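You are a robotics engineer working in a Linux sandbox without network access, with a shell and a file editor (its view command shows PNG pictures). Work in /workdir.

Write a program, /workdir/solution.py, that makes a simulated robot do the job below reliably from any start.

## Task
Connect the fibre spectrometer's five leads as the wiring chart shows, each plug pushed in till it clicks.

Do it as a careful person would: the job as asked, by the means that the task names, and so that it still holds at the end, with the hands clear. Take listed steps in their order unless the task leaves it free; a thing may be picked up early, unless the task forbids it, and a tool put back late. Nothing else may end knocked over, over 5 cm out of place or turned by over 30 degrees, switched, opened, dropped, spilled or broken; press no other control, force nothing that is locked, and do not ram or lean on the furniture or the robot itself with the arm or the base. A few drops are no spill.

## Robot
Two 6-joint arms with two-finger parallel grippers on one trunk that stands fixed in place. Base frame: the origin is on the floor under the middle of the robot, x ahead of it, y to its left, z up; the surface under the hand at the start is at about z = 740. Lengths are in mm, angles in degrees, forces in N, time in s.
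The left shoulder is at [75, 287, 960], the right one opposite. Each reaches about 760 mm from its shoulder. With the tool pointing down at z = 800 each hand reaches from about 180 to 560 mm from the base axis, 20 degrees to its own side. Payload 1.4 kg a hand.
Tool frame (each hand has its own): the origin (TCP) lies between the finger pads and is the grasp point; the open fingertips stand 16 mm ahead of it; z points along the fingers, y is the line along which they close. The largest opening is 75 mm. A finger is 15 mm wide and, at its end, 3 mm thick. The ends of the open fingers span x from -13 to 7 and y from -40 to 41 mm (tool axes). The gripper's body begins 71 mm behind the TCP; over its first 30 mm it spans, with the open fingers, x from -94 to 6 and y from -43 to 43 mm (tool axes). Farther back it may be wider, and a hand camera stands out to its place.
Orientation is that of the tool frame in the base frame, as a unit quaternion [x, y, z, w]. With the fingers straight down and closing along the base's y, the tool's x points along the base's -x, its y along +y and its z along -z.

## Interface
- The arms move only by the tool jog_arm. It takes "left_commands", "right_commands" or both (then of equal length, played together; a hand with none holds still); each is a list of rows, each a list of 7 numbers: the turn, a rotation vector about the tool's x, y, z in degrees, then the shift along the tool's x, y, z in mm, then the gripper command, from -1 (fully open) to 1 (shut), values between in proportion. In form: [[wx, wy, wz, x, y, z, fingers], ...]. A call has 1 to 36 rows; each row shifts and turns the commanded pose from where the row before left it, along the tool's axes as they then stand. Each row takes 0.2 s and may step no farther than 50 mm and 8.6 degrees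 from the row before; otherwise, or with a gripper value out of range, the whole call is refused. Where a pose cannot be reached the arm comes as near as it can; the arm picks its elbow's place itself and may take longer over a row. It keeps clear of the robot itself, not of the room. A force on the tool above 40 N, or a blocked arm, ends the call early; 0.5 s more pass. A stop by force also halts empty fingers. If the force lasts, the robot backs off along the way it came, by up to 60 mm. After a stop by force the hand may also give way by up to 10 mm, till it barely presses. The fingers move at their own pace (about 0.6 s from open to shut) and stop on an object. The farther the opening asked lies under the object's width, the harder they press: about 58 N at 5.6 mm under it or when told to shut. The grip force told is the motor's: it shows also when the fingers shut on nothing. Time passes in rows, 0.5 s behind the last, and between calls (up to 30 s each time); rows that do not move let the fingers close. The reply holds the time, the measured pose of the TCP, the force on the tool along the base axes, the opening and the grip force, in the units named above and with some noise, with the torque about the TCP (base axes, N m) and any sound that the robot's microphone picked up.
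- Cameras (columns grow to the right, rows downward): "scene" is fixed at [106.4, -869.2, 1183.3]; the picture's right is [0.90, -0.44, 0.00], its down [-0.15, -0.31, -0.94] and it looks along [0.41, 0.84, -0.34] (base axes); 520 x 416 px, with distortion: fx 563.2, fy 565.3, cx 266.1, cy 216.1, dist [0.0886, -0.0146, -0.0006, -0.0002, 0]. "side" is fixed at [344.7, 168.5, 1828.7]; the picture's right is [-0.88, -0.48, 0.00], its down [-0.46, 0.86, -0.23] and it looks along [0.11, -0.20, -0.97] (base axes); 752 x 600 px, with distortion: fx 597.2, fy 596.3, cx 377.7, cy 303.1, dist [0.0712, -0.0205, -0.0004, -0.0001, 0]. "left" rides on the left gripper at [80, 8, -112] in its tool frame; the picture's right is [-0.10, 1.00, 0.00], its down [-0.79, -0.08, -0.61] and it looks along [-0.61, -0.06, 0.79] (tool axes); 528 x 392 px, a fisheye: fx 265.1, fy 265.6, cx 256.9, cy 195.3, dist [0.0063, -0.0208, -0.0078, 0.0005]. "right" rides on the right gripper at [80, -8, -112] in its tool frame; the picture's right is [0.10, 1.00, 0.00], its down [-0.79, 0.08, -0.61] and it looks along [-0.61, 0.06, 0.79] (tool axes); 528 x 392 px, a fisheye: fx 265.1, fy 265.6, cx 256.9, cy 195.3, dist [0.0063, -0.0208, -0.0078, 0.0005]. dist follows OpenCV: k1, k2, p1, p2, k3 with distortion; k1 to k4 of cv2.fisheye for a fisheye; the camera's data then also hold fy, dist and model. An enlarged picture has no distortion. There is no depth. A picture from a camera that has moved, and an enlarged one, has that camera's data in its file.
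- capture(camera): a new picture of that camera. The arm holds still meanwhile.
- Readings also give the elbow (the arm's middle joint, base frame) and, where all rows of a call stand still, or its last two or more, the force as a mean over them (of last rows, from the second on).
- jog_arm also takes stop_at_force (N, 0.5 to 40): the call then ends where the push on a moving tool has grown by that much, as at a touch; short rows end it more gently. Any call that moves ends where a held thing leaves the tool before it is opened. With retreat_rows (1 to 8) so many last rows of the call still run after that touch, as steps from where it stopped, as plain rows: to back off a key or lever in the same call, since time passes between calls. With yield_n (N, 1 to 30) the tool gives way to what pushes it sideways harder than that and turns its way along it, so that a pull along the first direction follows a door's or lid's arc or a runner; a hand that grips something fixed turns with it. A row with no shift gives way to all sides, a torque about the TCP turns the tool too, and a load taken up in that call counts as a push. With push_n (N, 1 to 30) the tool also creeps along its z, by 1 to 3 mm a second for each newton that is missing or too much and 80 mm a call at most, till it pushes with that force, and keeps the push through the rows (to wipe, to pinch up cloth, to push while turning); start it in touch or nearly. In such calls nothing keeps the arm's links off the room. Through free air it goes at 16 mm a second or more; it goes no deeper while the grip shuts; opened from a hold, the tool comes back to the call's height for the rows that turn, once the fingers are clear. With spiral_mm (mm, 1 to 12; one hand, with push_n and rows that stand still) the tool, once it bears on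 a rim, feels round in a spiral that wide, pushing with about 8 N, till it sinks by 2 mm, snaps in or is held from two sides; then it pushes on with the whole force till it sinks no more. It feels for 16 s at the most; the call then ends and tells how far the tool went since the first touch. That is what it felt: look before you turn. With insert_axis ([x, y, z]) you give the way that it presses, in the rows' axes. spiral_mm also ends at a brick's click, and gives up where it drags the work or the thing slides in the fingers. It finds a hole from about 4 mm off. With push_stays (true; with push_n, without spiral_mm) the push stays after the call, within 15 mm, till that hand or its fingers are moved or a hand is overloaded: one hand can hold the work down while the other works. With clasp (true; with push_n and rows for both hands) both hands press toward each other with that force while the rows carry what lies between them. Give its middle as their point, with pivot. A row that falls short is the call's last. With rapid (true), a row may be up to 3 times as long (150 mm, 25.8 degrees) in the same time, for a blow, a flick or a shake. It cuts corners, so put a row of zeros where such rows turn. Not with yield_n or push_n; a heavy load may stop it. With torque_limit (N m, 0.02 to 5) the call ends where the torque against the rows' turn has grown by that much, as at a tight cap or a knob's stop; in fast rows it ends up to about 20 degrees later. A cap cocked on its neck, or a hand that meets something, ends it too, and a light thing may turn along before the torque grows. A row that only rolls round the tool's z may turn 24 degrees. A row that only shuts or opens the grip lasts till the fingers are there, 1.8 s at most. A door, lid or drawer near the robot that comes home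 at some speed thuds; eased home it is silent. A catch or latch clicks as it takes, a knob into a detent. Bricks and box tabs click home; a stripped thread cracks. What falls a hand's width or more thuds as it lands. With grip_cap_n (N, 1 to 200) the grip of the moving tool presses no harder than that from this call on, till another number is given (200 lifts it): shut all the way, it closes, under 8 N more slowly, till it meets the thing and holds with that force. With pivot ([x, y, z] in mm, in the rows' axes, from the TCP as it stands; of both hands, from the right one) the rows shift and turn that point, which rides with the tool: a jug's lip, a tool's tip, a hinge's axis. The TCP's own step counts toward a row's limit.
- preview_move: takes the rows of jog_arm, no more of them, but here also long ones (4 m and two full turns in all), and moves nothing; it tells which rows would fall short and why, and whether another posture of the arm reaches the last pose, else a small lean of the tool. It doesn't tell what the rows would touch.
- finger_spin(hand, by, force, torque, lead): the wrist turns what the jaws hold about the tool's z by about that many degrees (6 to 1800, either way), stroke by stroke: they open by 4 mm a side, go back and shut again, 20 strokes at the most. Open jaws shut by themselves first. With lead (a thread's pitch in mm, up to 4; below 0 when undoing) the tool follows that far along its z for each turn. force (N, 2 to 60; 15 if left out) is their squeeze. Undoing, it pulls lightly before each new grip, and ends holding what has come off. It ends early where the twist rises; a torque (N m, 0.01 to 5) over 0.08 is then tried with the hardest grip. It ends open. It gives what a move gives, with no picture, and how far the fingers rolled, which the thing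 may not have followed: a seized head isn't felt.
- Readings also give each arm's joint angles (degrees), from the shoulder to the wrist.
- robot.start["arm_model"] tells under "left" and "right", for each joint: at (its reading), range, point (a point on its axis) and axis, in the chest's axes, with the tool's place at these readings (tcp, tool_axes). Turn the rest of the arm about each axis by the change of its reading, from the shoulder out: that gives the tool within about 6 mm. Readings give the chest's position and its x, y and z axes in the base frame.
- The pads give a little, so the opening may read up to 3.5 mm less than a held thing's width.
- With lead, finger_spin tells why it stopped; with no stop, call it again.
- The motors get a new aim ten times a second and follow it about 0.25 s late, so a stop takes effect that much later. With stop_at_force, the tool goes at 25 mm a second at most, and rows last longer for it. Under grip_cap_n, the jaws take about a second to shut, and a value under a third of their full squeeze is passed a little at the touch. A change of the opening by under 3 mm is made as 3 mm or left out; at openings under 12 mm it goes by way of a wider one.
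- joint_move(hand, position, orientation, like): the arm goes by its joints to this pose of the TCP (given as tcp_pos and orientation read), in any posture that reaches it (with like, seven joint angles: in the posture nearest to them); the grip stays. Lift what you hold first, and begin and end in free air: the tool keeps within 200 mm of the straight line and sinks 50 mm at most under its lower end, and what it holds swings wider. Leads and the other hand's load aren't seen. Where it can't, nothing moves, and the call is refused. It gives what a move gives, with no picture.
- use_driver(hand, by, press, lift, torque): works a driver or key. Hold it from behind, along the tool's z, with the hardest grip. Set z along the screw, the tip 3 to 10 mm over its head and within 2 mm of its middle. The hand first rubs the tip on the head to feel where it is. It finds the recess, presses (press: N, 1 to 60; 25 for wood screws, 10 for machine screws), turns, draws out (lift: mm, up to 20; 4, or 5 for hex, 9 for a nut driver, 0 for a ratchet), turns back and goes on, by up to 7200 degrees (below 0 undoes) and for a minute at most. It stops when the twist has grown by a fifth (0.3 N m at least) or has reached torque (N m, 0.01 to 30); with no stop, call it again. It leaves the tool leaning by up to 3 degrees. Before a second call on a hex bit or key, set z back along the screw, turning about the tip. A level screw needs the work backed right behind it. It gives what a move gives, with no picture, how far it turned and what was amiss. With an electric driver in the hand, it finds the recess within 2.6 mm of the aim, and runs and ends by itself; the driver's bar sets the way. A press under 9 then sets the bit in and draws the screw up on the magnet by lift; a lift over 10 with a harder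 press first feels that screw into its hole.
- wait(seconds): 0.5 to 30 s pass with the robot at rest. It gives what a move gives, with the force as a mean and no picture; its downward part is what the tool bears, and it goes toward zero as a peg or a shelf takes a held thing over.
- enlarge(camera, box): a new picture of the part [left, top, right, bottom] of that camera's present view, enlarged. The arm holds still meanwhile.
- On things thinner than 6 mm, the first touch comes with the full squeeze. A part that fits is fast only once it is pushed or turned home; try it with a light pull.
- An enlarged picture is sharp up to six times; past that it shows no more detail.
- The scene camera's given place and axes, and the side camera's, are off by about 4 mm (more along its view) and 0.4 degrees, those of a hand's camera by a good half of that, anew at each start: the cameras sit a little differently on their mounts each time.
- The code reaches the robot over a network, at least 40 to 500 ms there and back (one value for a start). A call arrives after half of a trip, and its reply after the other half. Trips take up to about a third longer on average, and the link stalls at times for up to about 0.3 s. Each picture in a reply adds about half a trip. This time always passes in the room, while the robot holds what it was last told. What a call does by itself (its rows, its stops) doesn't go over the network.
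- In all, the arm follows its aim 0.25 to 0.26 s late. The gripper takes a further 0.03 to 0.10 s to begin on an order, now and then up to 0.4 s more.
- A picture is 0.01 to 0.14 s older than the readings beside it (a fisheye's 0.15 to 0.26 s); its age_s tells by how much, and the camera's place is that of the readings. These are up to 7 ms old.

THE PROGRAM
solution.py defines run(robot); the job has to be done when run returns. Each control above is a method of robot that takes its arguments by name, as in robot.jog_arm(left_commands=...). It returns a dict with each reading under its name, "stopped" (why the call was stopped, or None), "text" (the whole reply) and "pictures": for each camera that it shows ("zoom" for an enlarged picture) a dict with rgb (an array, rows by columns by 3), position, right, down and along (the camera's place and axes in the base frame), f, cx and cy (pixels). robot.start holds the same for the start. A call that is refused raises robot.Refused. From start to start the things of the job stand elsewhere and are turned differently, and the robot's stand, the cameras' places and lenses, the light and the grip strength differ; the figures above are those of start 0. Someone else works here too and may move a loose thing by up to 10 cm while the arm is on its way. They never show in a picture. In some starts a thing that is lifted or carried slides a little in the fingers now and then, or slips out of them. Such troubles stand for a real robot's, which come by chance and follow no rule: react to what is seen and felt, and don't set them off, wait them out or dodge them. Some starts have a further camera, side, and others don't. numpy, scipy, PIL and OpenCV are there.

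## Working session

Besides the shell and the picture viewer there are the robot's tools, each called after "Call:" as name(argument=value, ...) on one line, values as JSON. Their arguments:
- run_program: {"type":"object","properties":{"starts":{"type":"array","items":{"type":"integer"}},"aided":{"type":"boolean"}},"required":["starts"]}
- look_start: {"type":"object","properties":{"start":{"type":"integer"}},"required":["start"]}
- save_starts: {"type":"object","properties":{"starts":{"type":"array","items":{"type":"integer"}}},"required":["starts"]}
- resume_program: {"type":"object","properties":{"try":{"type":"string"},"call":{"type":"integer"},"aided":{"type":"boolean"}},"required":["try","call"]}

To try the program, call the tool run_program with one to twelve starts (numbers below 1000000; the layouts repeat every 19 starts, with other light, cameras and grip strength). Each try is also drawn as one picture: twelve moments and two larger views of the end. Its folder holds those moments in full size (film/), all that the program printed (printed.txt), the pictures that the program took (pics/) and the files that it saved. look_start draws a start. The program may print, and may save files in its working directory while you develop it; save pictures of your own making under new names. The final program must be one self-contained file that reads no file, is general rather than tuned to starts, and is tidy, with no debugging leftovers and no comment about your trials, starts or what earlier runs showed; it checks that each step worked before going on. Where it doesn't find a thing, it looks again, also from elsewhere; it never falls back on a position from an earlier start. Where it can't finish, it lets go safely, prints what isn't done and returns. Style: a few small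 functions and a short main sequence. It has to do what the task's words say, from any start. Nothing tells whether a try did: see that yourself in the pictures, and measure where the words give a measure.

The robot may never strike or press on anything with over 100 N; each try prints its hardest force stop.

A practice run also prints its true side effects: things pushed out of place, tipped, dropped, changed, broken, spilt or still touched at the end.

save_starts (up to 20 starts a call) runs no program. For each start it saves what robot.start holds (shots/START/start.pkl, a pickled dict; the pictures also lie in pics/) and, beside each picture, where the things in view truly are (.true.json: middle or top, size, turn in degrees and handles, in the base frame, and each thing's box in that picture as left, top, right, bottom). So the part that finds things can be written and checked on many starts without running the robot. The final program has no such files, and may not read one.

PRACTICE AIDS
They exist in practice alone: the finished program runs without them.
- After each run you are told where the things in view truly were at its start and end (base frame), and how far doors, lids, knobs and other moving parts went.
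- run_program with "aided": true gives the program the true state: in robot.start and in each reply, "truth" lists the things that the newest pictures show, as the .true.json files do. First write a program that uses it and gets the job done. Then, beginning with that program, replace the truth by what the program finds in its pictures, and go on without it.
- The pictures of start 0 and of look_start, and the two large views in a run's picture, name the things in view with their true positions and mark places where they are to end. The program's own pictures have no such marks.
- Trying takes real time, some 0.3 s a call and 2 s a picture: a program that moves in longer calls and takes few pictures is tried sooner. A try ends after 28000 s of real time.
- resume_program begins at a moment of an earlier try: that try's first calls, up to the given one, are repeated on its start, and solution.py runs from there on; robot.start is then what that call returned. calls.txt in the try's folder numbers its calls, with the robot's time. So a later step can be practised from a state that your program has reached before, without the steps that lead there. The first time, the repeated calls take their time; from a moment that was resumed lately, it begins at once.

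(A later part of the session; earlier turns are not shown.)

```bash
cd /workdir; cat src/70_hands.py src/80_run.py; cat dev/build.py; ls dev src
```

```text
# ---------------------------------------------------------------- handling plugs

AIMS = [(0, 0.3), (0, 1.8), (0, -1.5), (1.8, 0.3), (-1.8, 0.3)]  # left of and above the socket, try by try
PUSH = np.array([1, 0, -0.14])  # a little downward, which spares the soft wrist
LONGEST_LEAD = 95  # with its command farther ahead than this, the arm stops as blocked


def holds(arm):
    return arm.opening == 0 and arm.read("finger_gap") > 2


def grasp(arm, plug, grip):
    """Takes a last look at the plug and shuts the fingers on it. Gives its pose in the tool frame."""
    pose, tool = upright(plug.pose), grip_pose(grip)
    arm.opening = opening_for(plug, grip)
    arm.move(raised(drawn_back(pose @ tool, 40), 100), drawn_back(pose @ tool, 40))
    arm.look()
    if on_bench(plug):
        seen, share = plug_close_up(arm.look(middle(plug), 50), plug.colour, plug.pose)
        log('close', between(pose, seen), share, err(plug.colour, seen))  # DEV
        if share < 0.45 or norm(between(pose, upright(seen)) / (20, 20, 7, 1, 1, 20)) > 1:
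            raise Failed(f"the {plug.colour} plug is not where it was seen")
        pose = upright(seen)
    arm.trim(drawn_back(pose @ tool, 20))
    arm.trim(drawn_back(pose @ tool, 7))
    arm.trim(pose @ tool)
    off, gap = between(pose, arm.pose() @ inv(tool)), arm.set_fingers(0)
    log('grasp', off, gap, arm.read('mean force'))  # DEV
    width = SHAPES[plug.colour].width if plug.pose[2, 2] > 0.7 else PLUG_HEIGHT
    if not (2 if grip.back > 20 else width - 2.5) < gap < width + 0.7:
        arm.set_fingers(opening_for(plug, grip))
        raise Failed(f"the fingers did not close on the {plug.colour} plug alone")
    return inv(frame(off[:3] * (1, 0, 1)) @ grip_pose(grip._replace(skew=180 * round(grip.skew / 180))))


def let_go(arm):
    """Opens the fingers and draws the hand back and up."""
    if arm.opening == 0:
        arm.set_fingers(max(arm.read("finger_gap"), 10) + 11)
    pose = drawn_back(arm.pose(), 40)
    arm.move(pose, raised(pose, 125))


def lay_down(step, held, bench):
    """Lowers the held plug onto a free spot, flat, and pointing toward the units as far as the wrist allows."""
    arm, plug, now, boxes = step.arm, step.plug, step.arm.pose() @ held, obstacles(bench, step.plug)
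    rolls = (0,) if plug.pose[2, 2] > 0.7 else (-40, 40)
    bench.shifts[step.socket] += 1
    for spot in free_spots(bench, plug, step.socket):
        if not has_room(arm, lying(spot, 0) @ grip_pose(GRIPS[0]), 28, boxes):
            continue
        for turn, roll in product((0, 0.3, 0.5, 0.7, 1), rolls):
            pose = lying(spot + (0, 0, 1.5 + abs(roll) / 8), turn * heading(now), roll) @ inv(held)
            if has_room(arm, pose, 26, boxes):
                arm.move(raised(arm.pose(), 70), raised(pose, 70), raised(pose, pose[2, 3] + 10))
                arm.trim(pose)
                return bench.note(Plug(plug.colour, pose @ held))
    arm.move(frame((0, 0, PLUG_HEIGHT / 2 + 3 - now[2, 3])) @ upright(now) @ inv(held))


def measure_hold(arm, socket, held):
    """Holds the plug over bare bench, and measures how it sits in the fingers."""
    for x, aside in (-115, 0), (-135, -25), (-135, 25):
        arm.hover((x, socket.y + aside, 72), 5)
        if not holds(arm):
            break
        pose, share = plug_in_hand(arm.picture(place(held, PLUG_MIDDLE), 42), socket.colour, held)
        log('hand', between(held, pose), share, arm.read('finger_gap'), err(socket.colour, arm.pose() @ pose))  # DEV
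        if share > 0.42:
            return pose
    raise Failed(f"the {socket.colour} plug has slipped")


def line_up(arm, socket, held, aim):
    """Brings the plug's nose just before the socket, in ever shorter moves."""
    def before(distance):
        return home(socket) @ frame((-SHAPES[socket.colour].nose - distance, *aim)) @ inv(held)
    arm.move(before(45), before(22))
    arm.look()
    arm.trim(before(14))
    arm.trim(before(9))
    arm.look(home(socket)[:3, 3], 75)
    arm.trim(before(5))
    arm.trim(before(2))


def push_in(arm, socket, held, spot):
    """From this spot before the socket, pushes straight and ever harder till the click, then eases off.

    Tells whether the plug sits in the socket.
    """
    nose, trail = SHAPES[socket.colour].nose, inv(arm.reading()) @ arm.command

    def command(ahead, force):
        pose = home(socket) @ frame(spot - ahead * NEARER) @ inv(held)
        return arm.reading_for(pose) @ trail @ arm.give(held[:3, 3], held[:3, :3] @ PUSH * force)
    for force in range(0, 34, 3):
        if arm.lead(command(2, force)) > LONGEST_LEAD or (force > 15 and spot[0] < 2 - nose) or norm(spot[1:]) > 4:
            break
        arm.send(command(2, force), pace=10)
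        off = between(home(socket), arm.sighted() @ held)  # DEV
        spot = off[:3]  # DEV
        #FINAL spot = between(home(socket), arm.sighted() @ held)[:3]
        log('F', force, off, arm.read('mean force'), round(arm.lead(arm.command)), err(socket.colour, home(socket) @ nudge(off)))  # DEV
        if "snap" in arm.sounds or norm(arm.read("mean force")) > 33:
            break
    arm.send(command(0, force / 2), command(0, force / 15), pace=12)
    log('eased', arm.read('mean force'))  # DEV
    return "snap" in arm.sounds or (spot[0] > -nose / 2 and norm(spot[1:]) < 4)


def plug_in(arm, socket, held):
    for aim in AIMS:
        held = measure_hold(arm, socket, held)
        line_up(arm, socket, held, aim)
        try:
            if push_in(arm, socket, held, (0.5 - SHAPES[socket.colour].nose, *aim)):
                return
        except Failed:
            if "snap" in arm.sounds:
                return
        arm.trim(frame(40 * NEARER) @ arm.pose(), pace=8)
    raise Failed(f"the {socket.colour} plug did not go into {socket.name}")


def carry(step, held, bench):
    """Lifts the plug and plugs it in. If it is only to be shifted or does not go in, lays it down again."""
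    arm, plugged = step.arm, False
    try:
        clear = drawn_back(arm.pose(), 40)
        arm.move(clear, raised(clear, 70), pace=15)
        if not step.shift:
            plug_in(arm, step.socket, held)
            plugged = True
    finally:
        if holds(arm) and not plugged:
            lay_down(step, held, bench)


def carry_out(step, bench):
    """Takes the plug and plugs it in, pushes it home or shifts it. Whatever happens, the hand ends empty and clear."""
    arm, plug, grip, socket, shift = step
    try:
        held = grasp(arm, plug, grip)
        bench.loose, arm.sounds = bench.besides(plug), ""
        if on_bench(plug):
            carry(step, held, bench)
        else:
            push_in(arm, socket, held, between(home(socket), plug.pose)[:3])
    finally:
        let_go(arm)
    if not shift:
        if "snap" in arm.sounds or not on_bench(plug):
            bench.done.add(socket)
        bench.check(arm, socket)
        if socket not in bench.done and not on_bench(plug):
            raise Failed(f"the {plug.colour} plug did not click into {socket.name}")

# ---------------------------------------------------------------- the job

def search(arms, bench):
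    """Looks for missing plugs: in their sockets, then all over the bench, from a little elsewhere each time."""
    for socket in bench.open_sockets():
        bench.check(nearer_arm(arms, socket.y), socket)
    bench.setbacks["search"] += 1
    for nearer, y in product((False, True), np.arange(250, -700, -180) + 60 * (bench.setbacks["search"] % 3 - 1)):
        bench.survey(nearer_arm(arms, y), y, 130, nearer)
        if choose(arms, bench):
            return


def advance(arms, bench):
    """Chooses a step, looks afresh at its plug, and carries it out."""
    seen = []
    for _ in range(4):
        step = choose(arms, bench)
        if step is None:
            return search(arms, bench)
        make_way(arms, step.arm)
        if not on_bench(step.plug) or any(plug is step.plug for plug in seen):
            break
        x, y, _ = middle(step.plug)
        seen += bench.survey(step.arm, y, 70, x < -180)
    log('STEP', step.arm.side, step.plug.colour, middle(step.plug), heading(step.plug.pose), step.grip, None if step.shift else step.socket)  # DEV
    try:
        carry_out(step, bench)
    except Failed:
        bench.setbacks[step.plug.colour] += 1
        bench.survey(step.arm, step.arm.pose()[1, 3], 130)
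        raise


def get_bearings(arms, bench):
    left, right = arms
    calibrate(make_way(arms, left), UNITS[1], 180)
    for y in (160, -80):
        bench.survey(left, y, 125)
    calibrate(make_way(arms, right), UNITS[3], place(inv(left.base), (0, -355, 0))[1])
    for y in (-320, -560):
        bench.survey(right, y, 125)


def connect_all(arms, bench):
    for _ in range(4 * len(CHART)):
        try:
            if bench.open_sockets():
                advance(arms, bench)
            else:
                for socket in sorted(CHART, key=lambda socket: -socket.y):
                    bench.check(nearer_arm(arms, socket.y), socket)
                if not bench.open_sockets():
                    return
        except Failed as reason:
            log('FAILED', reason)  # DEV
            print(f"Trying again: {reason}.")
        if max(bench.setbacks.values(), default=0) > 6:
            return


def run(robot):
    marks, bench = known_marks(), Bench()
    arms = [Arm(robot, side, marks) for side in ("left", "right")]
    try:
        get_bearings(arms, bench)
        connect_all(arms, bench)
    except Failed as reason:
        print(f"Stopped: {reason}.")
    for arm in arms:
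        with suppress(Failed):
            park(arm)
    for socket in bench.open_sockets():
        print(f"Not done: the {socket.colour} plug is not in {socket.name}.")
    print(f"{len(bench.done)} of {len(CHART)} plugs are in.")
import sys,glob,re
main=sys.argv[1] if len(sys.argv)>1 else None
src=''.join(open(f).read() for f in sorted(glob.glob('/workdir/src/[0-9]*.py')))
if main=='final':
    src=''.join(l for l in src.splitlines(True) if not l.rstrip().endswith('# DEV')).replace('#FINAL ','').rstrip()+'\n'
else:
    open('/workdir/dev/lib.py','w').write(src+open('/workdir/dev/hooks.py').read())
    src+=open('/workdir/dev/hooks.py').read()+(open(main).read() if main else '')+open('/workdir/dev/rec.py').read()
open('/workdir/solution.py','w').write(src)
dev:
ba.pkl
ba.py
base.py
blk.py
brief.py
build.py
cal1.py
cal2.py
cam.py
col.py
des.py
ds.py
dse.py
dsl.py
dsv.py
e1.py
ed.py
errfit.py
fing.py
grid.py
grip.py
hand.pkl
hook.py
hooks.py
ih.py
ins.py
lib.py
lint.py
m2.py
m3.py
model.py
mont.py
mosaic.py
mov.py
odd.py
ortho.py
pics.py
reach.py
rec.py
reg.py
reg2.py
replay.py
res.pkl
rough.py
show.py
sim.py
stiff.py
stiff2.py
t1.py
t2.py
t_hand.py
t_hand2.py
tips.py
tr.py
x_cam.py
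x_ins.py
x_prev.py
x_shape.py
x_survey.py

src:
10_core.py
20_row.py
30_plug.py
40_arm.py
50_survey.py
60_plan.py
70_hands.py
80_run.py
```

```bash
cd /workdir; cat dev/hooks.py dev/rec.py dev/odd.py dev/pics.py dev/sim.py dev/hook.py dev/ed.py; ls runs | tail -30
```

```text
np.set_printoptions(suppress=True,precision=2,linewidth=200)
LOG=[]
CUR=[None]
def log(*a):
    r=CUR[0]
    LOG.append((f'[{r.n} {r.t:.0f}s] ' if r else '')+' '.join(str(round(x,2)) if isinstance(x,(float,np.floating)) else str(x) for x in a))
def dbg(*a,**k): pass
def truth(colour=None):
    r=CUR[0]
    return [(t['centre'],t['yaw']+90,t['tilt']) for t in (r.truth or []) if t['name']==f'{colour} plug']
def err(colour,pose):
    r=CUR[0]
    if not r or not r.truth: return ''
    c=place(pose,((SHAPES[colour].nose-38)/2,0,0))
    return 'T'+str([(np.round(np.array(t[0])-c,1).tolist(),round(t[1]-heading(pose)),round(t[2]-90-np.degrees(np.arcsin(pose[2,0])),1).item()) for t in truth(colour) if abs(t[0][2]-740-c[2])<12 and c[2]>20])

import pickle as _pk, traceback as _tb, time as _tm
class _Rec:
    def __init__(s,robot):
        s.robot=robot; s.start=robot.start; s.Refused=robot.Refused; s.n=0; s.t=0; s.truth=robot.start.get('truth')
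        s.f=open('rec.pkl','wb'); s.put('start',{},robot.start)
    def put(s,name,k,r):
        if isinstance(r,dict): r=dict(r,pictures={c:{a:b for a,b in p.items() if a!='rgb'} for c,p in r['pictures'].items()})
        _pk.dump((name,k,r),s.f); s.f.flush()
    def __getattr__(s,name):
        def call(**k):
            s.n+=1
            try: r=getattr(s.robot,name)(**k)
            except s.robot.Refused as e:
                s.put(name,k,str(e)); log('REFUSED',name,e); raise
            s.put(name,k,r); s.t=r.get('clock',s.t); s.truth=r.get('truth')
            return r
        return call
_run=run
def run(robot):
    CUR[0]=r=_Rec(robot); t=_tm.time()
    try: _run(r)
    except Exception: log(_tb.format_exc()); print('CRASH',_tb.format_exc()[-600:])
    finally:
        log('real',_tm.time()-t,'cpu',_tm.process_time())
        open('log.txt','w').write('\n'.join(LOG)+'\n')
import sys,subprocess,re
for l in subprocess.run(['python3','/workdir/dev/brief.py',*sys.argv[1:]],capture_output=True,text=True).stdout.splitlines():
    l=re.sub(r'( k-?\d\.\d/\d\.\d){10} \[\d+ real.*','',l)
    if not re.fullmatch(r'\d+ \w \w+ \S+ \S+ \w+ c\([^)]*\) h\([^)]*\) !snap F\S+ k\S+',l): print(l[:330])
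from replay import *
from show import label
from grid import grid
os.system('rm -f /workdir/view/a.jpg')
out=[]
for a in sys.argv[3:]:
    if 'start' in a: d='/workdir/runs/'+a; c=calls(d); continue
    lo,_,hi=a.partition('-')
    for n in range(int(lo),int(hi or lo)+1):
        if c[n][0] in('capture','enlarge') or not hi:
            for k,p in withpics(d,n,c[n][2])['pictures'].items(): out.append(label(p['rgb'][::-1,::-1,::-1].copy(),f'{n}'))
grid(out,int(sys.argv[1]),int(sys.argv[2]),int(int(sys.argv[2])*.8),'/workdir/view/a.jpg')
from dsl import *
import json,time
XY={0:(555,135),1:(555,235),2:(555,235),3:(555,235),4:(555,185),5:(555,235),6:(505,285),7:(555,135),8:(505,235),10:(555,185),11:(505,185),15:(455,85),16:(555,235)}
def setup(s):
    X,Y=XY[s]; T=set()
    for f in glob.glob(f'/workdir/shots/{s}/pics/*.true.json'):
        j=json.load(open(f)); j=j if isinstance(j,list) else j.get('things',j)
        T|={(x['name'].split()[0],x['centre'][0],x['centre'][1],x['yaw']+90) for x in j if 'plug' in x['name']}
    class R:
        start=pickle.load(open(f'/workdir/shots/{s}/start.pkl','rb')); Refused=KeyError; n=0
        def preview_move(**k):
            (side,(r,)),=k.items(); a=arms[side[0]=='r']; p=a.command@m.frame(r[3:6],r[:3]); R.n+=1
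            c=m.place(p,list(m.product((76,100),(-20,20),(-108,-132))))
            return dict(text="robot's body" if c[:,0].min()<(158 if c[:,2].min()<850 else 128) else '')
    arms=[m.Arm(R,x,[]) for x in ('left','right')]
    for a in arms: a.base=m.frame((-X,-Y,-740))
    b=m.Bench(); b.loose=[m.Plug(c,m.lying((x-X,y-Y,6.5),w)) for c,x,y,w in T]
    return arms,b,R
if __name__=='__main__':
  for s in [int(a) for a in sys.argv[1:]] or XY:
    arms,b,R=setup(s); out=[]; t=time.time()
    for _ in range(16):
        if not b.open_sockets(): break
        st=m.choose(arms,b)
        if st is None: out.append('STUCK'); break
        c=max([m.cover(k,st.plug.pose) for k in b.done]+[0])**.5; p=m.middle(st.plug)
        o=f"{st.arm.side[0]}.{st.plug.colour[:3]}({p[0]:.0f},{p[1]:.0f})"+('' if st.grip==m.GRIPS[0] else 'G%d,%d,%d'%st.grip)+(f'!{c:.1f}' if c>.15 else '')
        b.loose=b.besides(st.plug); a=st.arm
        if not st.shift: b.done.add(st.socket); a.pose=lambda k=st.socket:m.home(k)
        else:
            a.pose=lambda st=st:st.plug.pose@m.grip_pose(st.grip._replace(skew=0)); a.move=a.trim=lambda *x,**k:0
            m.lay_down(st,m.inv(m.grip_pose(st.grip._replace(skew=0))),b); q=[x for x in b.loose if x.colour==st.plug.colour]
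            o+='>>(%d,%d)'%tuple(m.middle(q[0])[:2]) if q else '>>?'
        out.append(o)
    print(s,' '.join(out),R.n,round(time.time()-t))
from replay import *
import re
for d in sys.argv[1:]:
    c=calls('/workdir/runs/'+d); steps=[(int(m[1]),m[2]) for l in open(f'/workdir/runs/{d}/log.txt') if (m:=re.match(r'\[(\d+) .*STEP (\w+ \w+)',l))]
    out={}
    for n,(name,k,r) in enumerate(c):
        if not isinstance(r,dict) or not r['pictures']: continue
        T=r.get('truth') or []; st=([(0,'')]+[s for s in steps if s[0]<n])[-1]
        for i,t in enumerate(T):
            if 'lead' in t['name']:
                col={'power':'black','shutter':'green','data':'red'}.get(t['name'].split()[0]) or (T[i+1]['name'].split()[0] if i+1<len(T) else '?')
                if t['top_z']>795 and col not in st[1] and col in 'black green red blue orange': out.setdefault((st,col),[]).append((n,int(t['top_z']-740)))
    for k,v in out.items(): print(d,k,v[0][0],v[-1][0],max(x[1] for x in v))
def sub(f,a,b,n=1):
    f='/workdir/src/'+f; s=open(f).read(); assert s.count(a)==n,(f,a,s.count(a)); open(f,'w').write(s.replace(a,b))
def between(f,a,b,new):
    f='/workdir/src/'+f; s=open(f).read(); assert s.count(a)==1,(f,a,s.count(a)); i=s.index(a); j=s.index(b,i+1) if b else len(s)
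    open(f,'w').write(s[:i]+new+s[j:])
014_start10
014_start15
014_start3
014_start4
014_start7
015_start1
015_start10
015_start15
015_start3
015_start4
015_start7
016_start15
017_start11
017_start15
017_start16
017_start2
017_start5
017_start6
018_start19
018_start20
018_start21
018_start22
018_start28
018_start29
018_start31
018_start32
018_start33
018_start36
018_start37
018_start46
```

View /workdir/start0/pics/000_side.png

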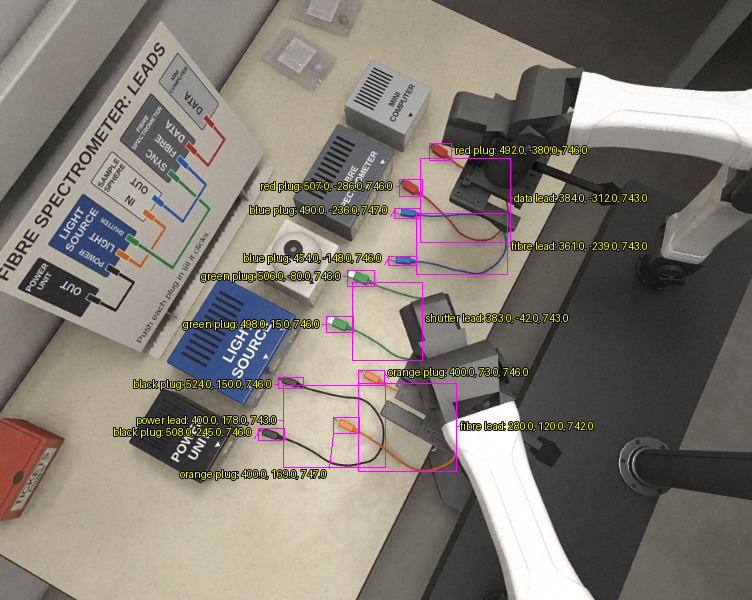

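```bash
cd /workdir; python3 dev/brief.py 018_start33 018_start20 018_start32 | cut -c1-260; ls runs/018_start33 runs/018_start33/film
```

```text
018_start33
111 r blue (-42,-336,7) G46,0,0 FIBRE c(2,0,0 1.0) h(-1,-0.2,-0 0.7) !snap F12@1.8(-11,1) k0.2/1.0
154 l orange (-32,13,-6) G46,0,0 LIGHT c(1,0,-0 1.0) h(1,0.3,-1 0.7) !snap F18@0.8(-15,-2) k-0.8/1.0
200 l black (-34,173,-23) G46,0,0 POWER c(2,-0,0 0.5) [211 FAILED the black plug is not where it was seen]
218 l orange (-40,-82,-3) G46,0,0 IN c(1,-1,-0 0.9) h(-1,0.2,-0 0.7) !snap F18@1.6(-19,3) k-0.2/1.0
270 r red (-46,-427,-2) G46,0,0 DATA c(1,0,-0 0.9) h(-1,-0.5,-0 0.7) !snap F12@-0.7(-9,-1) k-1.3/0.9
312 r red (-49,-523,-1) G46,0,0 DATA c(1,0,-0 1.0) h(-0,-0.1,-0 0.7) F9@-7.2(-11,4) h(0,-0.0,0 0.8) !snap F21@1.8(-24,4) k0.4/0.9
382 l black (-34,173,-23) G46,4,0 POWER c(3,-2,-4 0.6) [393 FAILED the black plug is not where it was seen]
401 r green (-87,-201,24) G46,0,0 SYNC c(2,0,-0 1.0) h(-1,0.4,-1 0.7) !snap F15@2.1(-18,5) k0.2/1.0
456 l green (-122,-110,29) G46,0,0 SHUTTER c(-0,-0,0 0.8) h(1,-0.2,-1 0.7) !snap F15@-0.0(-11,-2) k-0.8/1.0
500 l black (-34,173,-23) G40,0,0 POWER c(3,-0,-0 0.9) h(0,0.9,-2 0.6) !snap F18@2.2(-18,-2) k1.3/0.8
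546 l black (4,257,12) G46,0,-10 OUT c(-5,-0,-3 0.9) h(1,-0.0,1 0.4) !snap F9@-5.0(-13,4) k1.2/0.7 k- k- [669 wider 1 [ 2.88 0.24 0.05 -0.1 0.32 -0.31]] k- [746 wider 0 [0. 0. 0. 0. 0. 0.]] k- k- [836 wider 2 [ 3.82 -0.07 -0.2 -0.07 0.15 -0.28]] k- [915 wider 
018_start20
99 l orange (-56,-68,-6) G46,0,0 LIGHT c(2,-0,0 1.0) h(1,-0.2,-1 0.7) !snap F18@3.0(-21,2) k0.2/1.0
145 l orange (-67,-164,-7) G46,0,0 IN c(2,-0,0 1.0) h(0,1.3,-1 0.7) !snap F12@2.7(-13,1) k-0.1/0.9
186 l black (-38,174,6) G46,0,0 POWER c(2,0,0 0.6) h(-1,1.2,-2 0.7) !snap F24@2.9(-20,-2) k1.1/0.8
235 l black (-50,268,20) G46,0,0 OUT c(1,0,0 1.0) h(-0,-0.3,-1 0.7) !snap F15@2.5(-13,-0) k1.7/0.7
280 r blue (-59,-394,13) G46,0,0 FIBRE c(1,0,0 0.9) h(-1,0.3,-0 0.6) !snap F12@1.1(-13,1) k0.2/1.0
322 r red (-44,-488,-16) G46,0,0 DATA c(2,-0,0 1.0) h(-1,-0.5,-0 0.8) !snap F18@1.0(-14,-3) k0.2/1.0
367 r red (-70,-581,-15) G46,0,0 DATA c(1,-0,-0 1.0) h(-2,0.5,0 0.8) !snap F18@0.2(-18,2) k0.1/1.0
413 r blue (-80,-300,12) G46,0,0 OUT c(2,0,-0 0.9) h(-0,-0.6,-2 0.6) !snap F12@2.9(-18,3) k0.3/1.0
461 r green (-183,-301,-25) G46,0,0 SYNC c(2,-1,0 0.9) h(6,-0.1,1 0.7) !snap F15@-0.0(-13,-1) k0.0/1.0
509 l green (-145,-213,-13) G46,0,0 SHUTTER c(1,-1,0 0.8) h(0,-0.9,2 0.4) [522 resync [ 7.38 44.96 -3.49 -11.54 1.32 4.71]] !None stopped in row 4 (left hand): the arm was blocked; the  [535 resync [ 0.3 -2.7 -7.01 7.1 -0.15 2.1 ]] [537 FAILED the left arm cou
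541 l green (-77,-125,21) G46,4,0 SHUTTER c(9,4,11 0.4) [550 FAILED the green plug is not where it was seen] k-
568 l green (-77,-125,21) G40,0,0 SHUTTER c(-2,2,1 0.4) [577 FAILED the green plug is not where it was seen] k-
596 l green (-77,-124,21) G46,0,-10 SHUTTER c(4,-1,2 0.4) [605 FAILED the green plug is not where it was seen]
609 l green (-77,-124,21) G46,0,0 SHUTTER c(6,4,10 0.4) [618 FAILED the green plug is not where it was seen] k- [669 wider 0 [0. 0. 0. 0. 0. 0.]] k-
688 l green (-77,-124,21) G46,4,0 SHUTTER c(8,4,11 0.4) [698 FAILED the green plug is not where it was seen] k-
716 l green (-77,-124,21) G40,0,0 SHUTTER c(-2,2,1 0.4) [725 FAILED the green plug is not where it was seen] [726 real 808.56 cpu 67.37]
018_start32
108 r blue (-58,-374,-9) G46,0,0 FIBRE c(2,0,0 1.0) h(-0,0.2,-1 0.6) !snap F21@1.8(-24,4) k0.2/1.0
157 r red (-47,-427,-11) G46,0,0 DATA c(2,0,0 0.8) h(-1,0.5,-1 0.7) !snap F15@-0.0(-13,-1) k-0.9/1.0
201 r red (-65,-521,-10) G46,0,0 DATA c(2,0,-0 1.0) h(-1,0.6,-1 0.7) !snap F15@1.5(-19,7) k0.2/1.0
249 l green (-100,-86,18) G46,0,0 SHUTTER c(2,-1,-1 0.9) h(-1,0.2,-1 0.8) !snap F18@1.5(-16,-2) k0.1/1.0
297 l black (-88,249,-28) G46,0,0 OUT c(1,-0,0 1.0) h(1,0.0,-1 0.5) !snap F15@2.2(-17,2) k1.4/0.8
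347 l orange (-48,89,-12) G30,0,0 SHIFT c(1,-0,0 1.0)
376 l black (-134,160,10) G46,0,0 POWER c(2,-0,0 0.8) h(-0,-0.6,-1 0.6) !snap F18@1.4(-15,0) k-1.3/0.8
423 r green (-69,-177,12) G30,0,0 SHIFT c(2,1,0 1.0)
447 r blue (-45,-278,-9) G46,0,0 OUT c(4,0,0 0.8) h(-1,0.4,-1 0.6) !snap F12@1.3(-14,3) k-1.0/1.0
495 r green (-137,-285,-70) G40,0,10 SYNC c(2,0,1 1.0) h(3,-0.3,-0 0.7) !snap F12@0.7(-13,2) k-0.3/0.9
537 l orange (-68,-5,-12) G46,0,0 IN c(1,0,0 1.0) h(1,-0.6,-1 0.7) !snap F18@2.1(-20,2) k0.1/1.0
587 l orange (-98,102,46) G46,0,0 LIGHT c(2,-0,0 0.9) h(1,0.5,3 0.3) h(1,0.1,-1 0.5) F24@0.3(-25,4) k-2.3/1.0
635 l orange (-16,0,-0) G60,-3,0 LIGHT F33@-2.0(-32,6) k-2.4/1.0 k-2.4/1.0 k-2.4/0.9 [685 FAILED the orange plug did not click into light source LI]
685 l orange (-16,0,-0) G60,-3,0 LIGHT F24@-2.3(-33,9) k-2.4/1.0 k-2.4/1.0 k-2.5/0.9 [729 FAILED the orange plug did not click into light source LI]
729 l orange (-16,0,-0) G60,-3,0 LIGHT F33@-2.0(-27,0) k-2.5/1.0 k-2.5/1.0 k-2.4/0.8 [780 FAILED the orange plug did not click into light source LI]
780 l orange (-16,0,-0) G60,-3,0 LIGHT F21@-2.0(-32,11) k-2.6/1.0 k-2.6/1.0 k-2.6/0.9 [822 FAILED the orange plug did not click into light source LI]
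822 l orange (-17,0,-0) G60,-3,0 LIGHT F33@-2.4(-29,2) k-2.5/1.0 k-2.4/1.0 k-2.5/0.9 [873 FAILED the orange plug did not click into light source LI]
873 l orange (-16,0,-0) G60,-3,0 LIGHT F27@-1.9(-37,11) k-2.7/1.0 k-2.7/1.0 k-2.7/0.9 [919 FAILED the orange plug did not click into light source LI]
919 l orange (-17,0,-0) G60,-3,0 LIGHT F33@-2.3(-34,7) k-2.4/1.0 k-2.5/1.0 k-2.5/0.9 [969 FAILED the orange plug did not click into light source LI] [970 real 1144.29 cpu 81.15]
runs/018_start33:
calls.txt
film
film.png
log.txt
pics
printed.txt
rec.pkl
solution.py

runs/018_start33/film:
00_0s.png
01_50s.png
02_85s.png
03_141s.png
04_200s.png
05_311s.png
06_430s.png
07_626s.png
08_733s.png
09_903s.png
10_1058s.png
11_1291s.png
```

```bash
cd /workdir; sed -n '/^\[587 /,/^\[690 /p' runs/018_start32/log.txt | cut -c1-220 | head -60
```

```text
[587 754s] STEP left orange [-98.38 101.75   6.72] 46.3 Grip(lean=46, back=0, skew=0) Socket(colour='orange', name='light source LIGHT', y=0)
[591 761s] close [ 1.6  -0.23 -0.5  -0.63 -0.94  0.21] 0.88 T[]
[595 768s] grasp [-0.36 -1.03  0.39  0.14  0.01 -0.25] 12.0 [-0.78 -0.37  2.06]
[598 774s] hand [ 0.77 -0.41  0.49  0.    3.36 -0.11] 0.27 12.0 T[([502.6, 134.7, 739.8], 0, 4.1)]
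[601 776s] hand [ 1.42 -0.42  0.06  0.04 -1.39 -0.14] 0.48 12.0 T[([504.8, 136.9, 740.0], -1, -0.6)]
[612 790s] F 0 [-12.26   1.01   0.09   0.21   0.23   0.18] [-2.12  0.73  0.54] 1 T[([502.3, 135.0, 740.9], 0, -0.8), ([517.3, -16.0, 739.9], 0, 0.2)]
[614 792s] F 3 [-10.4    0.39   1.04   0.01   0.18  -0.18] [-3.6  -0.12 -0.77] 10 T[([502.4, 135.6, 740.9], 0, -0.8), ([515.4, -15.4, 738.9], 0, 0.2)]
[616 795s] F 6 [-9.24 -0.09  0.35 -0.09  0.65 -0.29] [-2.97 -0.43 -3.23] 21 T[([502.2, 135.0, 740.5], 0, -1.4), ([514.2, -15.0, 739.5], 0, 0.6)]
[618 797s] F 9 [-6.85 -0.14  0.1  -0.17  0.05 -0.28] [-6.36  0.41 -3.13] 31 T[([501.8, 135.1, 740.9], 0, -0.9), ([511.8, -14.9, 739.9], 0, 0.1)]
[620 800s] F 12 [-2.97 -0.19 -0.03 -0.24 -0.13 -0.11] [-10.03   0.4   -1.67] 40 T[([502.0, 135.2, 740.1], 0, -1.1), ([508.0, -14.8, 740.1], 0, -0.1)]
[622 802s] F 15 [-0.77 -0.16 -0.05  0.35  0.26 -0.31] [-19.33   2.02   4.92] 52 T[([502.8, 135.1, 741.0], 0, -0.7), ([505.8, -14.9, 740.0], 0, 0.3)]
[624 804s] F 18 [-0.24 -0.16 -0.06  0.37  0.38 -0.36] [-22.03   0.57   7.2 ] 63 T[([502.2, 135.1, 741.0], 0, -1.6), ([505.2, -14.9, 740.0], 0, 0.4)]
[626 806s] F 21 [-0.08 -0.15 -0.07  0.37  0.4  -0.44] [-21.6   -0.05   5.84] 74 T[([502.1, 135.1, 741.0], 0, -1.6), ([505.1, -14.9, 740.0], 0, 0.4)]
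[628 809s] F 24 [ 0.35 -0.13 -0.07  0.12  0.6  -0.5 ] [-25.47   0.36   4.39] 84 T[([502.7, 135.0, 740.9], 1, -1.4), ([504.7, -15.0, 739.9], 1, 0.6)]
[629 812s] eased [-0.93  0.   -1.  ]
[635 819s] check light source LIGHT [-2.31  0.11  0.01 -0.14 -0.04 -0.28] 1.0
[635 819s] STEP left orange [-16.31   0.18  40.  ] -0.28 Grip(lean=60, back=-3, skew=0) Socket(colour='orange', name='light source LIGHT', y=0)
[642 832s] grasp [ 0.05 -0.01  1.3  -0.08  0.14 -0.29] 12.0 [-1.55  0.51  1.42]
[644 833s] F 0 [-2.61  0.25 -0.67  0.29  0.36 -0.37] [-6.36  1.34  3.04] 3 T[([505.6, 134.7, 740.6], 0, 0.4), ([507.6, -15.3, 740.6], 0, 0.4)]
[646 835s] F 3 [-2.6   0.21 -0.68  0.67  0.44 -0.04] [-10.58   0.9    6.79] 9 T[([505.6, 134.8, 740.6], 0, 0.4), ([507.6, -15.2, 740.6], 0, 0.4)]
[648 837s] F 6 [-2.6   0.22 -0.72  0.64  0.3  -0.03] [-12.17   1.16   6.1 ] 16 T[([505.6, 134.8, 740.7], 0, 0.3), ([507.6, -15.2, 740.7], 0, 0.3)]
[650 839s] F 9 [-2.58  0.21 -0.72  0.51  0.31  0.06] [-16.5    1.61   5.84] 23 T[([505.6, 134.8, 740.7], 0, 0.3), ([507.6, -15.2, 740.7], 0, 0.3)]
[652 842s] F 12 [-2.58  0.23 -0.72  0.5   0.36  0.02] [-16.13   0.77   2.72] 31 T[([505.6, 134.8, 740.6], 0, 0.4), ([507.6, -15.2, 740.6], 0, 0.4)]
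[654 844s] F 15 [-2.55  0.24 -0.73  0.29  0.31 -0.08] [-20.47   0.97   5.93] 38 T[([505.5, 134.7, 740.7], 0, 0.3), ([507.5, -15.3, 740.7], 0, 0.3)]
[656 846s] F 18 [-2.51  0.25 -0.75  0.27  0.28 -0.11] [-21.73  -0.11   4.71] 46 T[([505.5, 134.7, 740.7], 0, 0.3), ([507.5, -15.3, 740.7], 0, 0.3)]
[658 848s] F 21 [-2.16  0.23 -0.76  0.44  0.31 -0.07] [-30.97   3.15   8.86] 53 T[([505.2, 134.8, 740.7], 0, 0.3), ([507.2, -15.2, 740.7], 0, 0.3)]
[660 850s] F 24 [-2.11  0.21 -0.78  0.58  0.18  0.04] [-30.11   2.01   7.32] 61 T[([505.1, 134.8, 740.7], 0, 1.2), ([507.1, -15.2, 740.7], 0, 0.2)]
[662 852s] F 27 [-2.08  0.23 -0.79  0.43  0.16 -0.04] [-30.52  -0.11   6.09] 68 T[([505.1, 134.8, 740.8], 0, 1.2), ([507.1, -15.2, 740.8], 0, 0.2)]
[664 854s] F 30 [-2.05  0.23 -0.77  0.15  0.23 -0.04] [-26.41  -0.95   1.96] 76 T[([505.0, 134.8, 740.7], 0, 1.2), ([507.0, -15.2, 740.7], 0, 0.2)]
[666 856s] F 33 [-2.02  0.25 -0.77  0.04  0.22 -0.16] [-31.57  -0.61   6.32] 84 T[([505.0, 134.7, 740.7], 0, 0.2), ([507.0, -15.3, 740.7], 0, 0.2)]
[667 859s] eased [-5.4   1.89  2.91]
[673 867s] check light source LIGHT [-2.38  0.16  0.02 -0.02 -0.12 -0.43] 1.0
[677 871s] check light source LIGHT [-2.36  0.23  0.   -0.24 -0.07 -0.43] 0.99
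[681 875s] check light source LIGHT [-2.44  0.1   0.01  0.18 -0.1  -0.38] 0.89
[685 880s] FAILED the orange plug did not click into light source LIGHT
[685 880s] STEP left orange [-16.44   0.19  39.99] -0.38 Grip(lean=60, back=-3, skew=0) Socket(colour='orange', name='light source LIGHT', y=0)
[692 892s] grasp [ 0.44 -0.35  2.14 -0.03 -0.09  0.12] 12.0 [-2.03  0.73  1.92]
[694 894s] F 0 [-2.57  0.18 -0.28  0.65  0.25  0.09] [-13.07   2.55   8.81] 2 T[([505.6, 134.8, 740.2], 0, 1.3), ([507.6, -15.2, 740.2], 0, 0.3)]
[696 896s] F 3 [-2.56  0.21 -0.34  0.64  0.12  0.07] [-16.47   2.41  10.1 ] 8 T[([505.6, 134.8, 739.3], 0, 1.1), ([507.6, -15.2, 740.3], 0, 0.1)]
[698 898s] F 6 [-2.53  0.22 -0.35  0.74  0.1  -0.01] [-17.19   1.54   7.67] 16 T[([505.5, 134.8, 739.3], 0, 1.1), ([507.5, -15.2, 740.3], 0, 0.1)]
[700 900s] F 9 [-2.5   0.28 -0.36  0.31  0.07 -0.29] [-17.33  -0.08   7.73] 23 T[([505.5, 134.7, 739.3], 0, 1.1), ([507.5, -15.3, 740.3], 0, 0.1)]
[702 902s] F 12 [-2.5   0.28 -0.35  0.3   0.19 -0.28] [-19.66   1.47   6.18] 31 T[([505.5, 134.7, 740.3], 0, 1.2), ([507.5, -15.3, 740.3], 0, 0.2)]
[704 904s] F 15 [-2.48  0.28 -0.36  0.32  0.21 -0.29] [-21.35   1.63   6.21] 38 T[([505.5, 134.7, 740.3], 0, 1.2), ([507.5, -15.3, 740.3], 0, 0.2)]
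[706 906s] F 18 [-2.46  0.27 -0.37  0.4   0.14 -0.22] [-21.41   0.77   6.01] 46 T[([505.5, 134.7, 739.3], 0, 1.1), ([507.5, -15.3, 740.3], 0, 0.1)]
[708 908s] F 21 [-2.44  0.27 -0.38  0.4   0.14 -0.22] [-25.72   0.76   6.94] 53 T[([505.4, 134.7, 739.3], 0, 1.1), ([507.4, -15.3, 740.3], 0, 0.1)]
[710 910s] F 24 [-2.28  0.26 -0.38  0.48  0.18 -0.19] [-32.69   2.46   8.89] 60 T[([505.3, 134.7, 739.3], 0, 1.2), ([507.3, -15.3, 740.3], 0, 0.2)]
[711 913s] eased [-9.47  0.63  7.31]
[717 921s] check light source LIGHT [-2.41  0.16  0.02  0.37 -0.15 -0.31] 1.0
[721 925s] check light source LIGHT [-2.42  0.24  0.02  0.12 -0.16 -0.38] 1.0
[725 929s] check light source LIGHT [-2.45  0.08  0.02  0.59 -0.18 -0.15] 0.89
[729 934s] FAILED the orange plug did not click into light source LIGHT
[729 934s] STEP left orange [-16.45   0.12  39.97] -0.15 Grip(lean=60, back=-3, skew=0) Socket(colour='orange', name='light source LIGHT', y=0)
[736 946s] grasp [ 1.22 -0.13 -0.49 -0.1   0.15 -0.01] 12.0 [-0.28  0.07  0.92]
[738 947s] F 0 [-2.17  0.19  0.14  0.42  0.19 -0.05] [-4.04  0.92  2.84] 1 T[([505.2, 134.8, 738.8], 0, 2.2), ([507.2, -15.2, 739.8], 0, 0.2)]
[740 950s] F 3 [-2.18  0.21  0.16  0.5   0.26  0.01] [-5.01  1.07  0.27] 7 T[([505.2, 134.8, 738.8], 0, 1.3), ([507.2, -15.2, 739.8], 0, 0.3)]
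[742 952s] F 6 [-2.19  0.23  0.17  0.36  0.27 -0.02] [-1.86  0.09 -4.33] 15 T[([505.2, 134.8, 738.8], 0, 1.3), ([507.2, -15.2, 739.8], 0, 0.3)]
[744 954s] F 9 [-2.2   0.27  0.18  0.04  0.17 -0.15] [-1.56 -1.03 -3.09] 23 T[([505.2, 134.7, 738.8], 0, 2.2), ([507.2, -15.3, 739.8], 0, 0.2)]
[746 956s] F 12 [-2.2   0.29  0.18 -0.14  0.18 -0.28] [-9.19 -0.75 -1.09] 30 T[([505.2, 134.7, 738.8], 0, 2.2), ([507.2, -15.3, 739.8], 0, 0.2)]
[748 958s] F 15 [-2.2   0.29  0.2  -0.11  0.25 -0.31] [-11.5    0.92  -1.04] 38 T[([505.2, 134.6, 738.7], 0, 1.3), ([507.2, -15.4, 739.7], 0, 0.3)]
[750 960s] F 18 [-2.19  0.28  0.18 -0.13  0.13 -0.28] [-15.03   1.33   0.44] 45 T[([505.2, 134.7, 738.8], 0, 2.1), ([507.2, -15.3, 739.8], 0, 0.1)]
```

View /workdir/runs/018_start33/film.png

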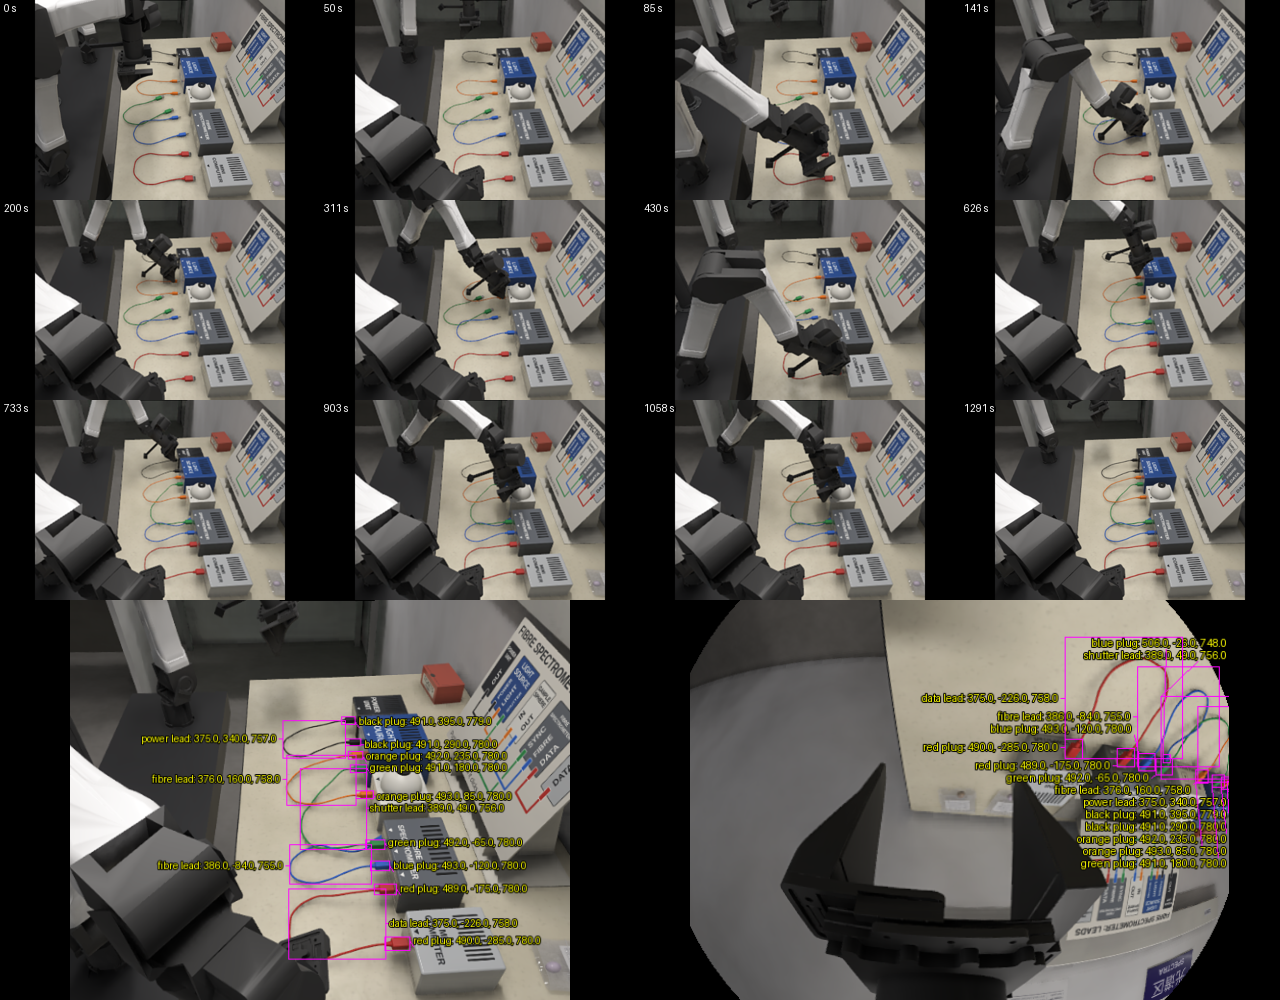

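```bash
cd /workdir; grep -n "seen blue" runs/018_start33/log.txt | cut -c1-160 | head -20; grep -n "black" runs/018_start33/log.txt | grep -E "seen|STEP" | cut -c1-160 | head; grep close runs/018_start33/log.txt | cut -c1-120
```

```text
16:[99 119s] seen blue [ -61. -242.] [ -46.97 -239.46    6.15    0.14    0.32    7.18] 1.0 T[]
17:[100 119s] seen blue [ -41. -336.] [ -28.41 -334.19    6.21   -0.25    0.44    7.84] 0.98 T[]
20:[111 133s] seen blue [ -41.  -336.1] [ -28.16 -334.55    5.9    -4.21    0.2     7.31] 0.98 T[]
115:[401 506s] seen blue [ -61.   -242.01] [ -47.7  -239.93    6.04   -0.45    0.88    7.37] 1.0 T[]
5:[45 54s] seen black [  1. 262.] [ 17.1  255.8    5.81   3.2   -0.52 -23.4 ] 0.95 T[]
6:[46 54s] seen black [-37. 174.] [-21.02 167.47   5.62   0.73   2.19 -23.06] 1.0 T[]
7:[51 60s] seen black [-123.  -92.] [-95.18 -84.79   6.41   0.32   3.7   21.21] 0.0 T[]
48:[200 250s] seen black [-37.   174.95] [-20.98 167.38   5.6    0.66   2.06 -23.21] 1.0 T[]
49:[200 250s] STEP left black [-33.84 172.9    6.12] -23.21 Grip(lean=46, back=0, skew=0) Socket(colour='black', name='light source POWER', y=55)
51:[210 263s] seen black [  3.   260.74] [ 16.95 255.65   6.01   1.57   0.19 -23.3 ] 0.97 T[]
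52:[211 263s] seen black [-33.   172.74] [-21.09 167.25   5.74   0.41   1.91 -23.48] 0.93 T[]
53:[211 263s] FAILED the black plug is not where it was seen
54:[216 270s] seen black [-121.    -94.18] [-128.07  -95.83    6.46    2.09  -10.08 -167.43] 0.0 T[]
107:[382 484s] seen black [-37.   174.83] [-21.05 167.39   5.64   0.73   2.03 -23.22] 0.99 T[]
[115 138s] close [ 1.63  0.35  0.32  0.52 -0.19  0.41] 0.96 T[]
[158 196s] close [ 1.11  0.03  0.01  0.24 -0.61 -0.06] 0.99 T[]
[204 256s] close [ 1.91 -0.13 -9.03 -0.23  6.86  0.44] 0.54 T[]
[222 276s] close [ 1.37 -0.61  0.56 -0.9  -0.79 -0.06] 0.89 T[]
[274 344s] close [ 0.6   0.12  0.69 -0.36  0.08 -0.46] 0.95 T[]
[316 398s] close [ 0.87  0.01  0.83 -0.25 -0.01 -0.24] 1.0 T[]
[386 489s] close [ 3.13 -2.29 -9.47 -0.46  6.87 -4.01] 0.56 T[]
[405 513s] close [ 1.85  0.05 -0.36 -0.09 -0.43 -0.05] 0.97 T[]
[460 582s] close [-0.14 -0.19  0.84 -0.08 -0.27  0.16] 0.85 T[]
[504 639s] close [ 2.55 -0.37 -0.05 -0.15 -0.53 -0.11] 0.91 T[]
[550 698s] close [-4.89 -0.06  0.69  0.67  0.69 -2.68] 0.87 T[]
```

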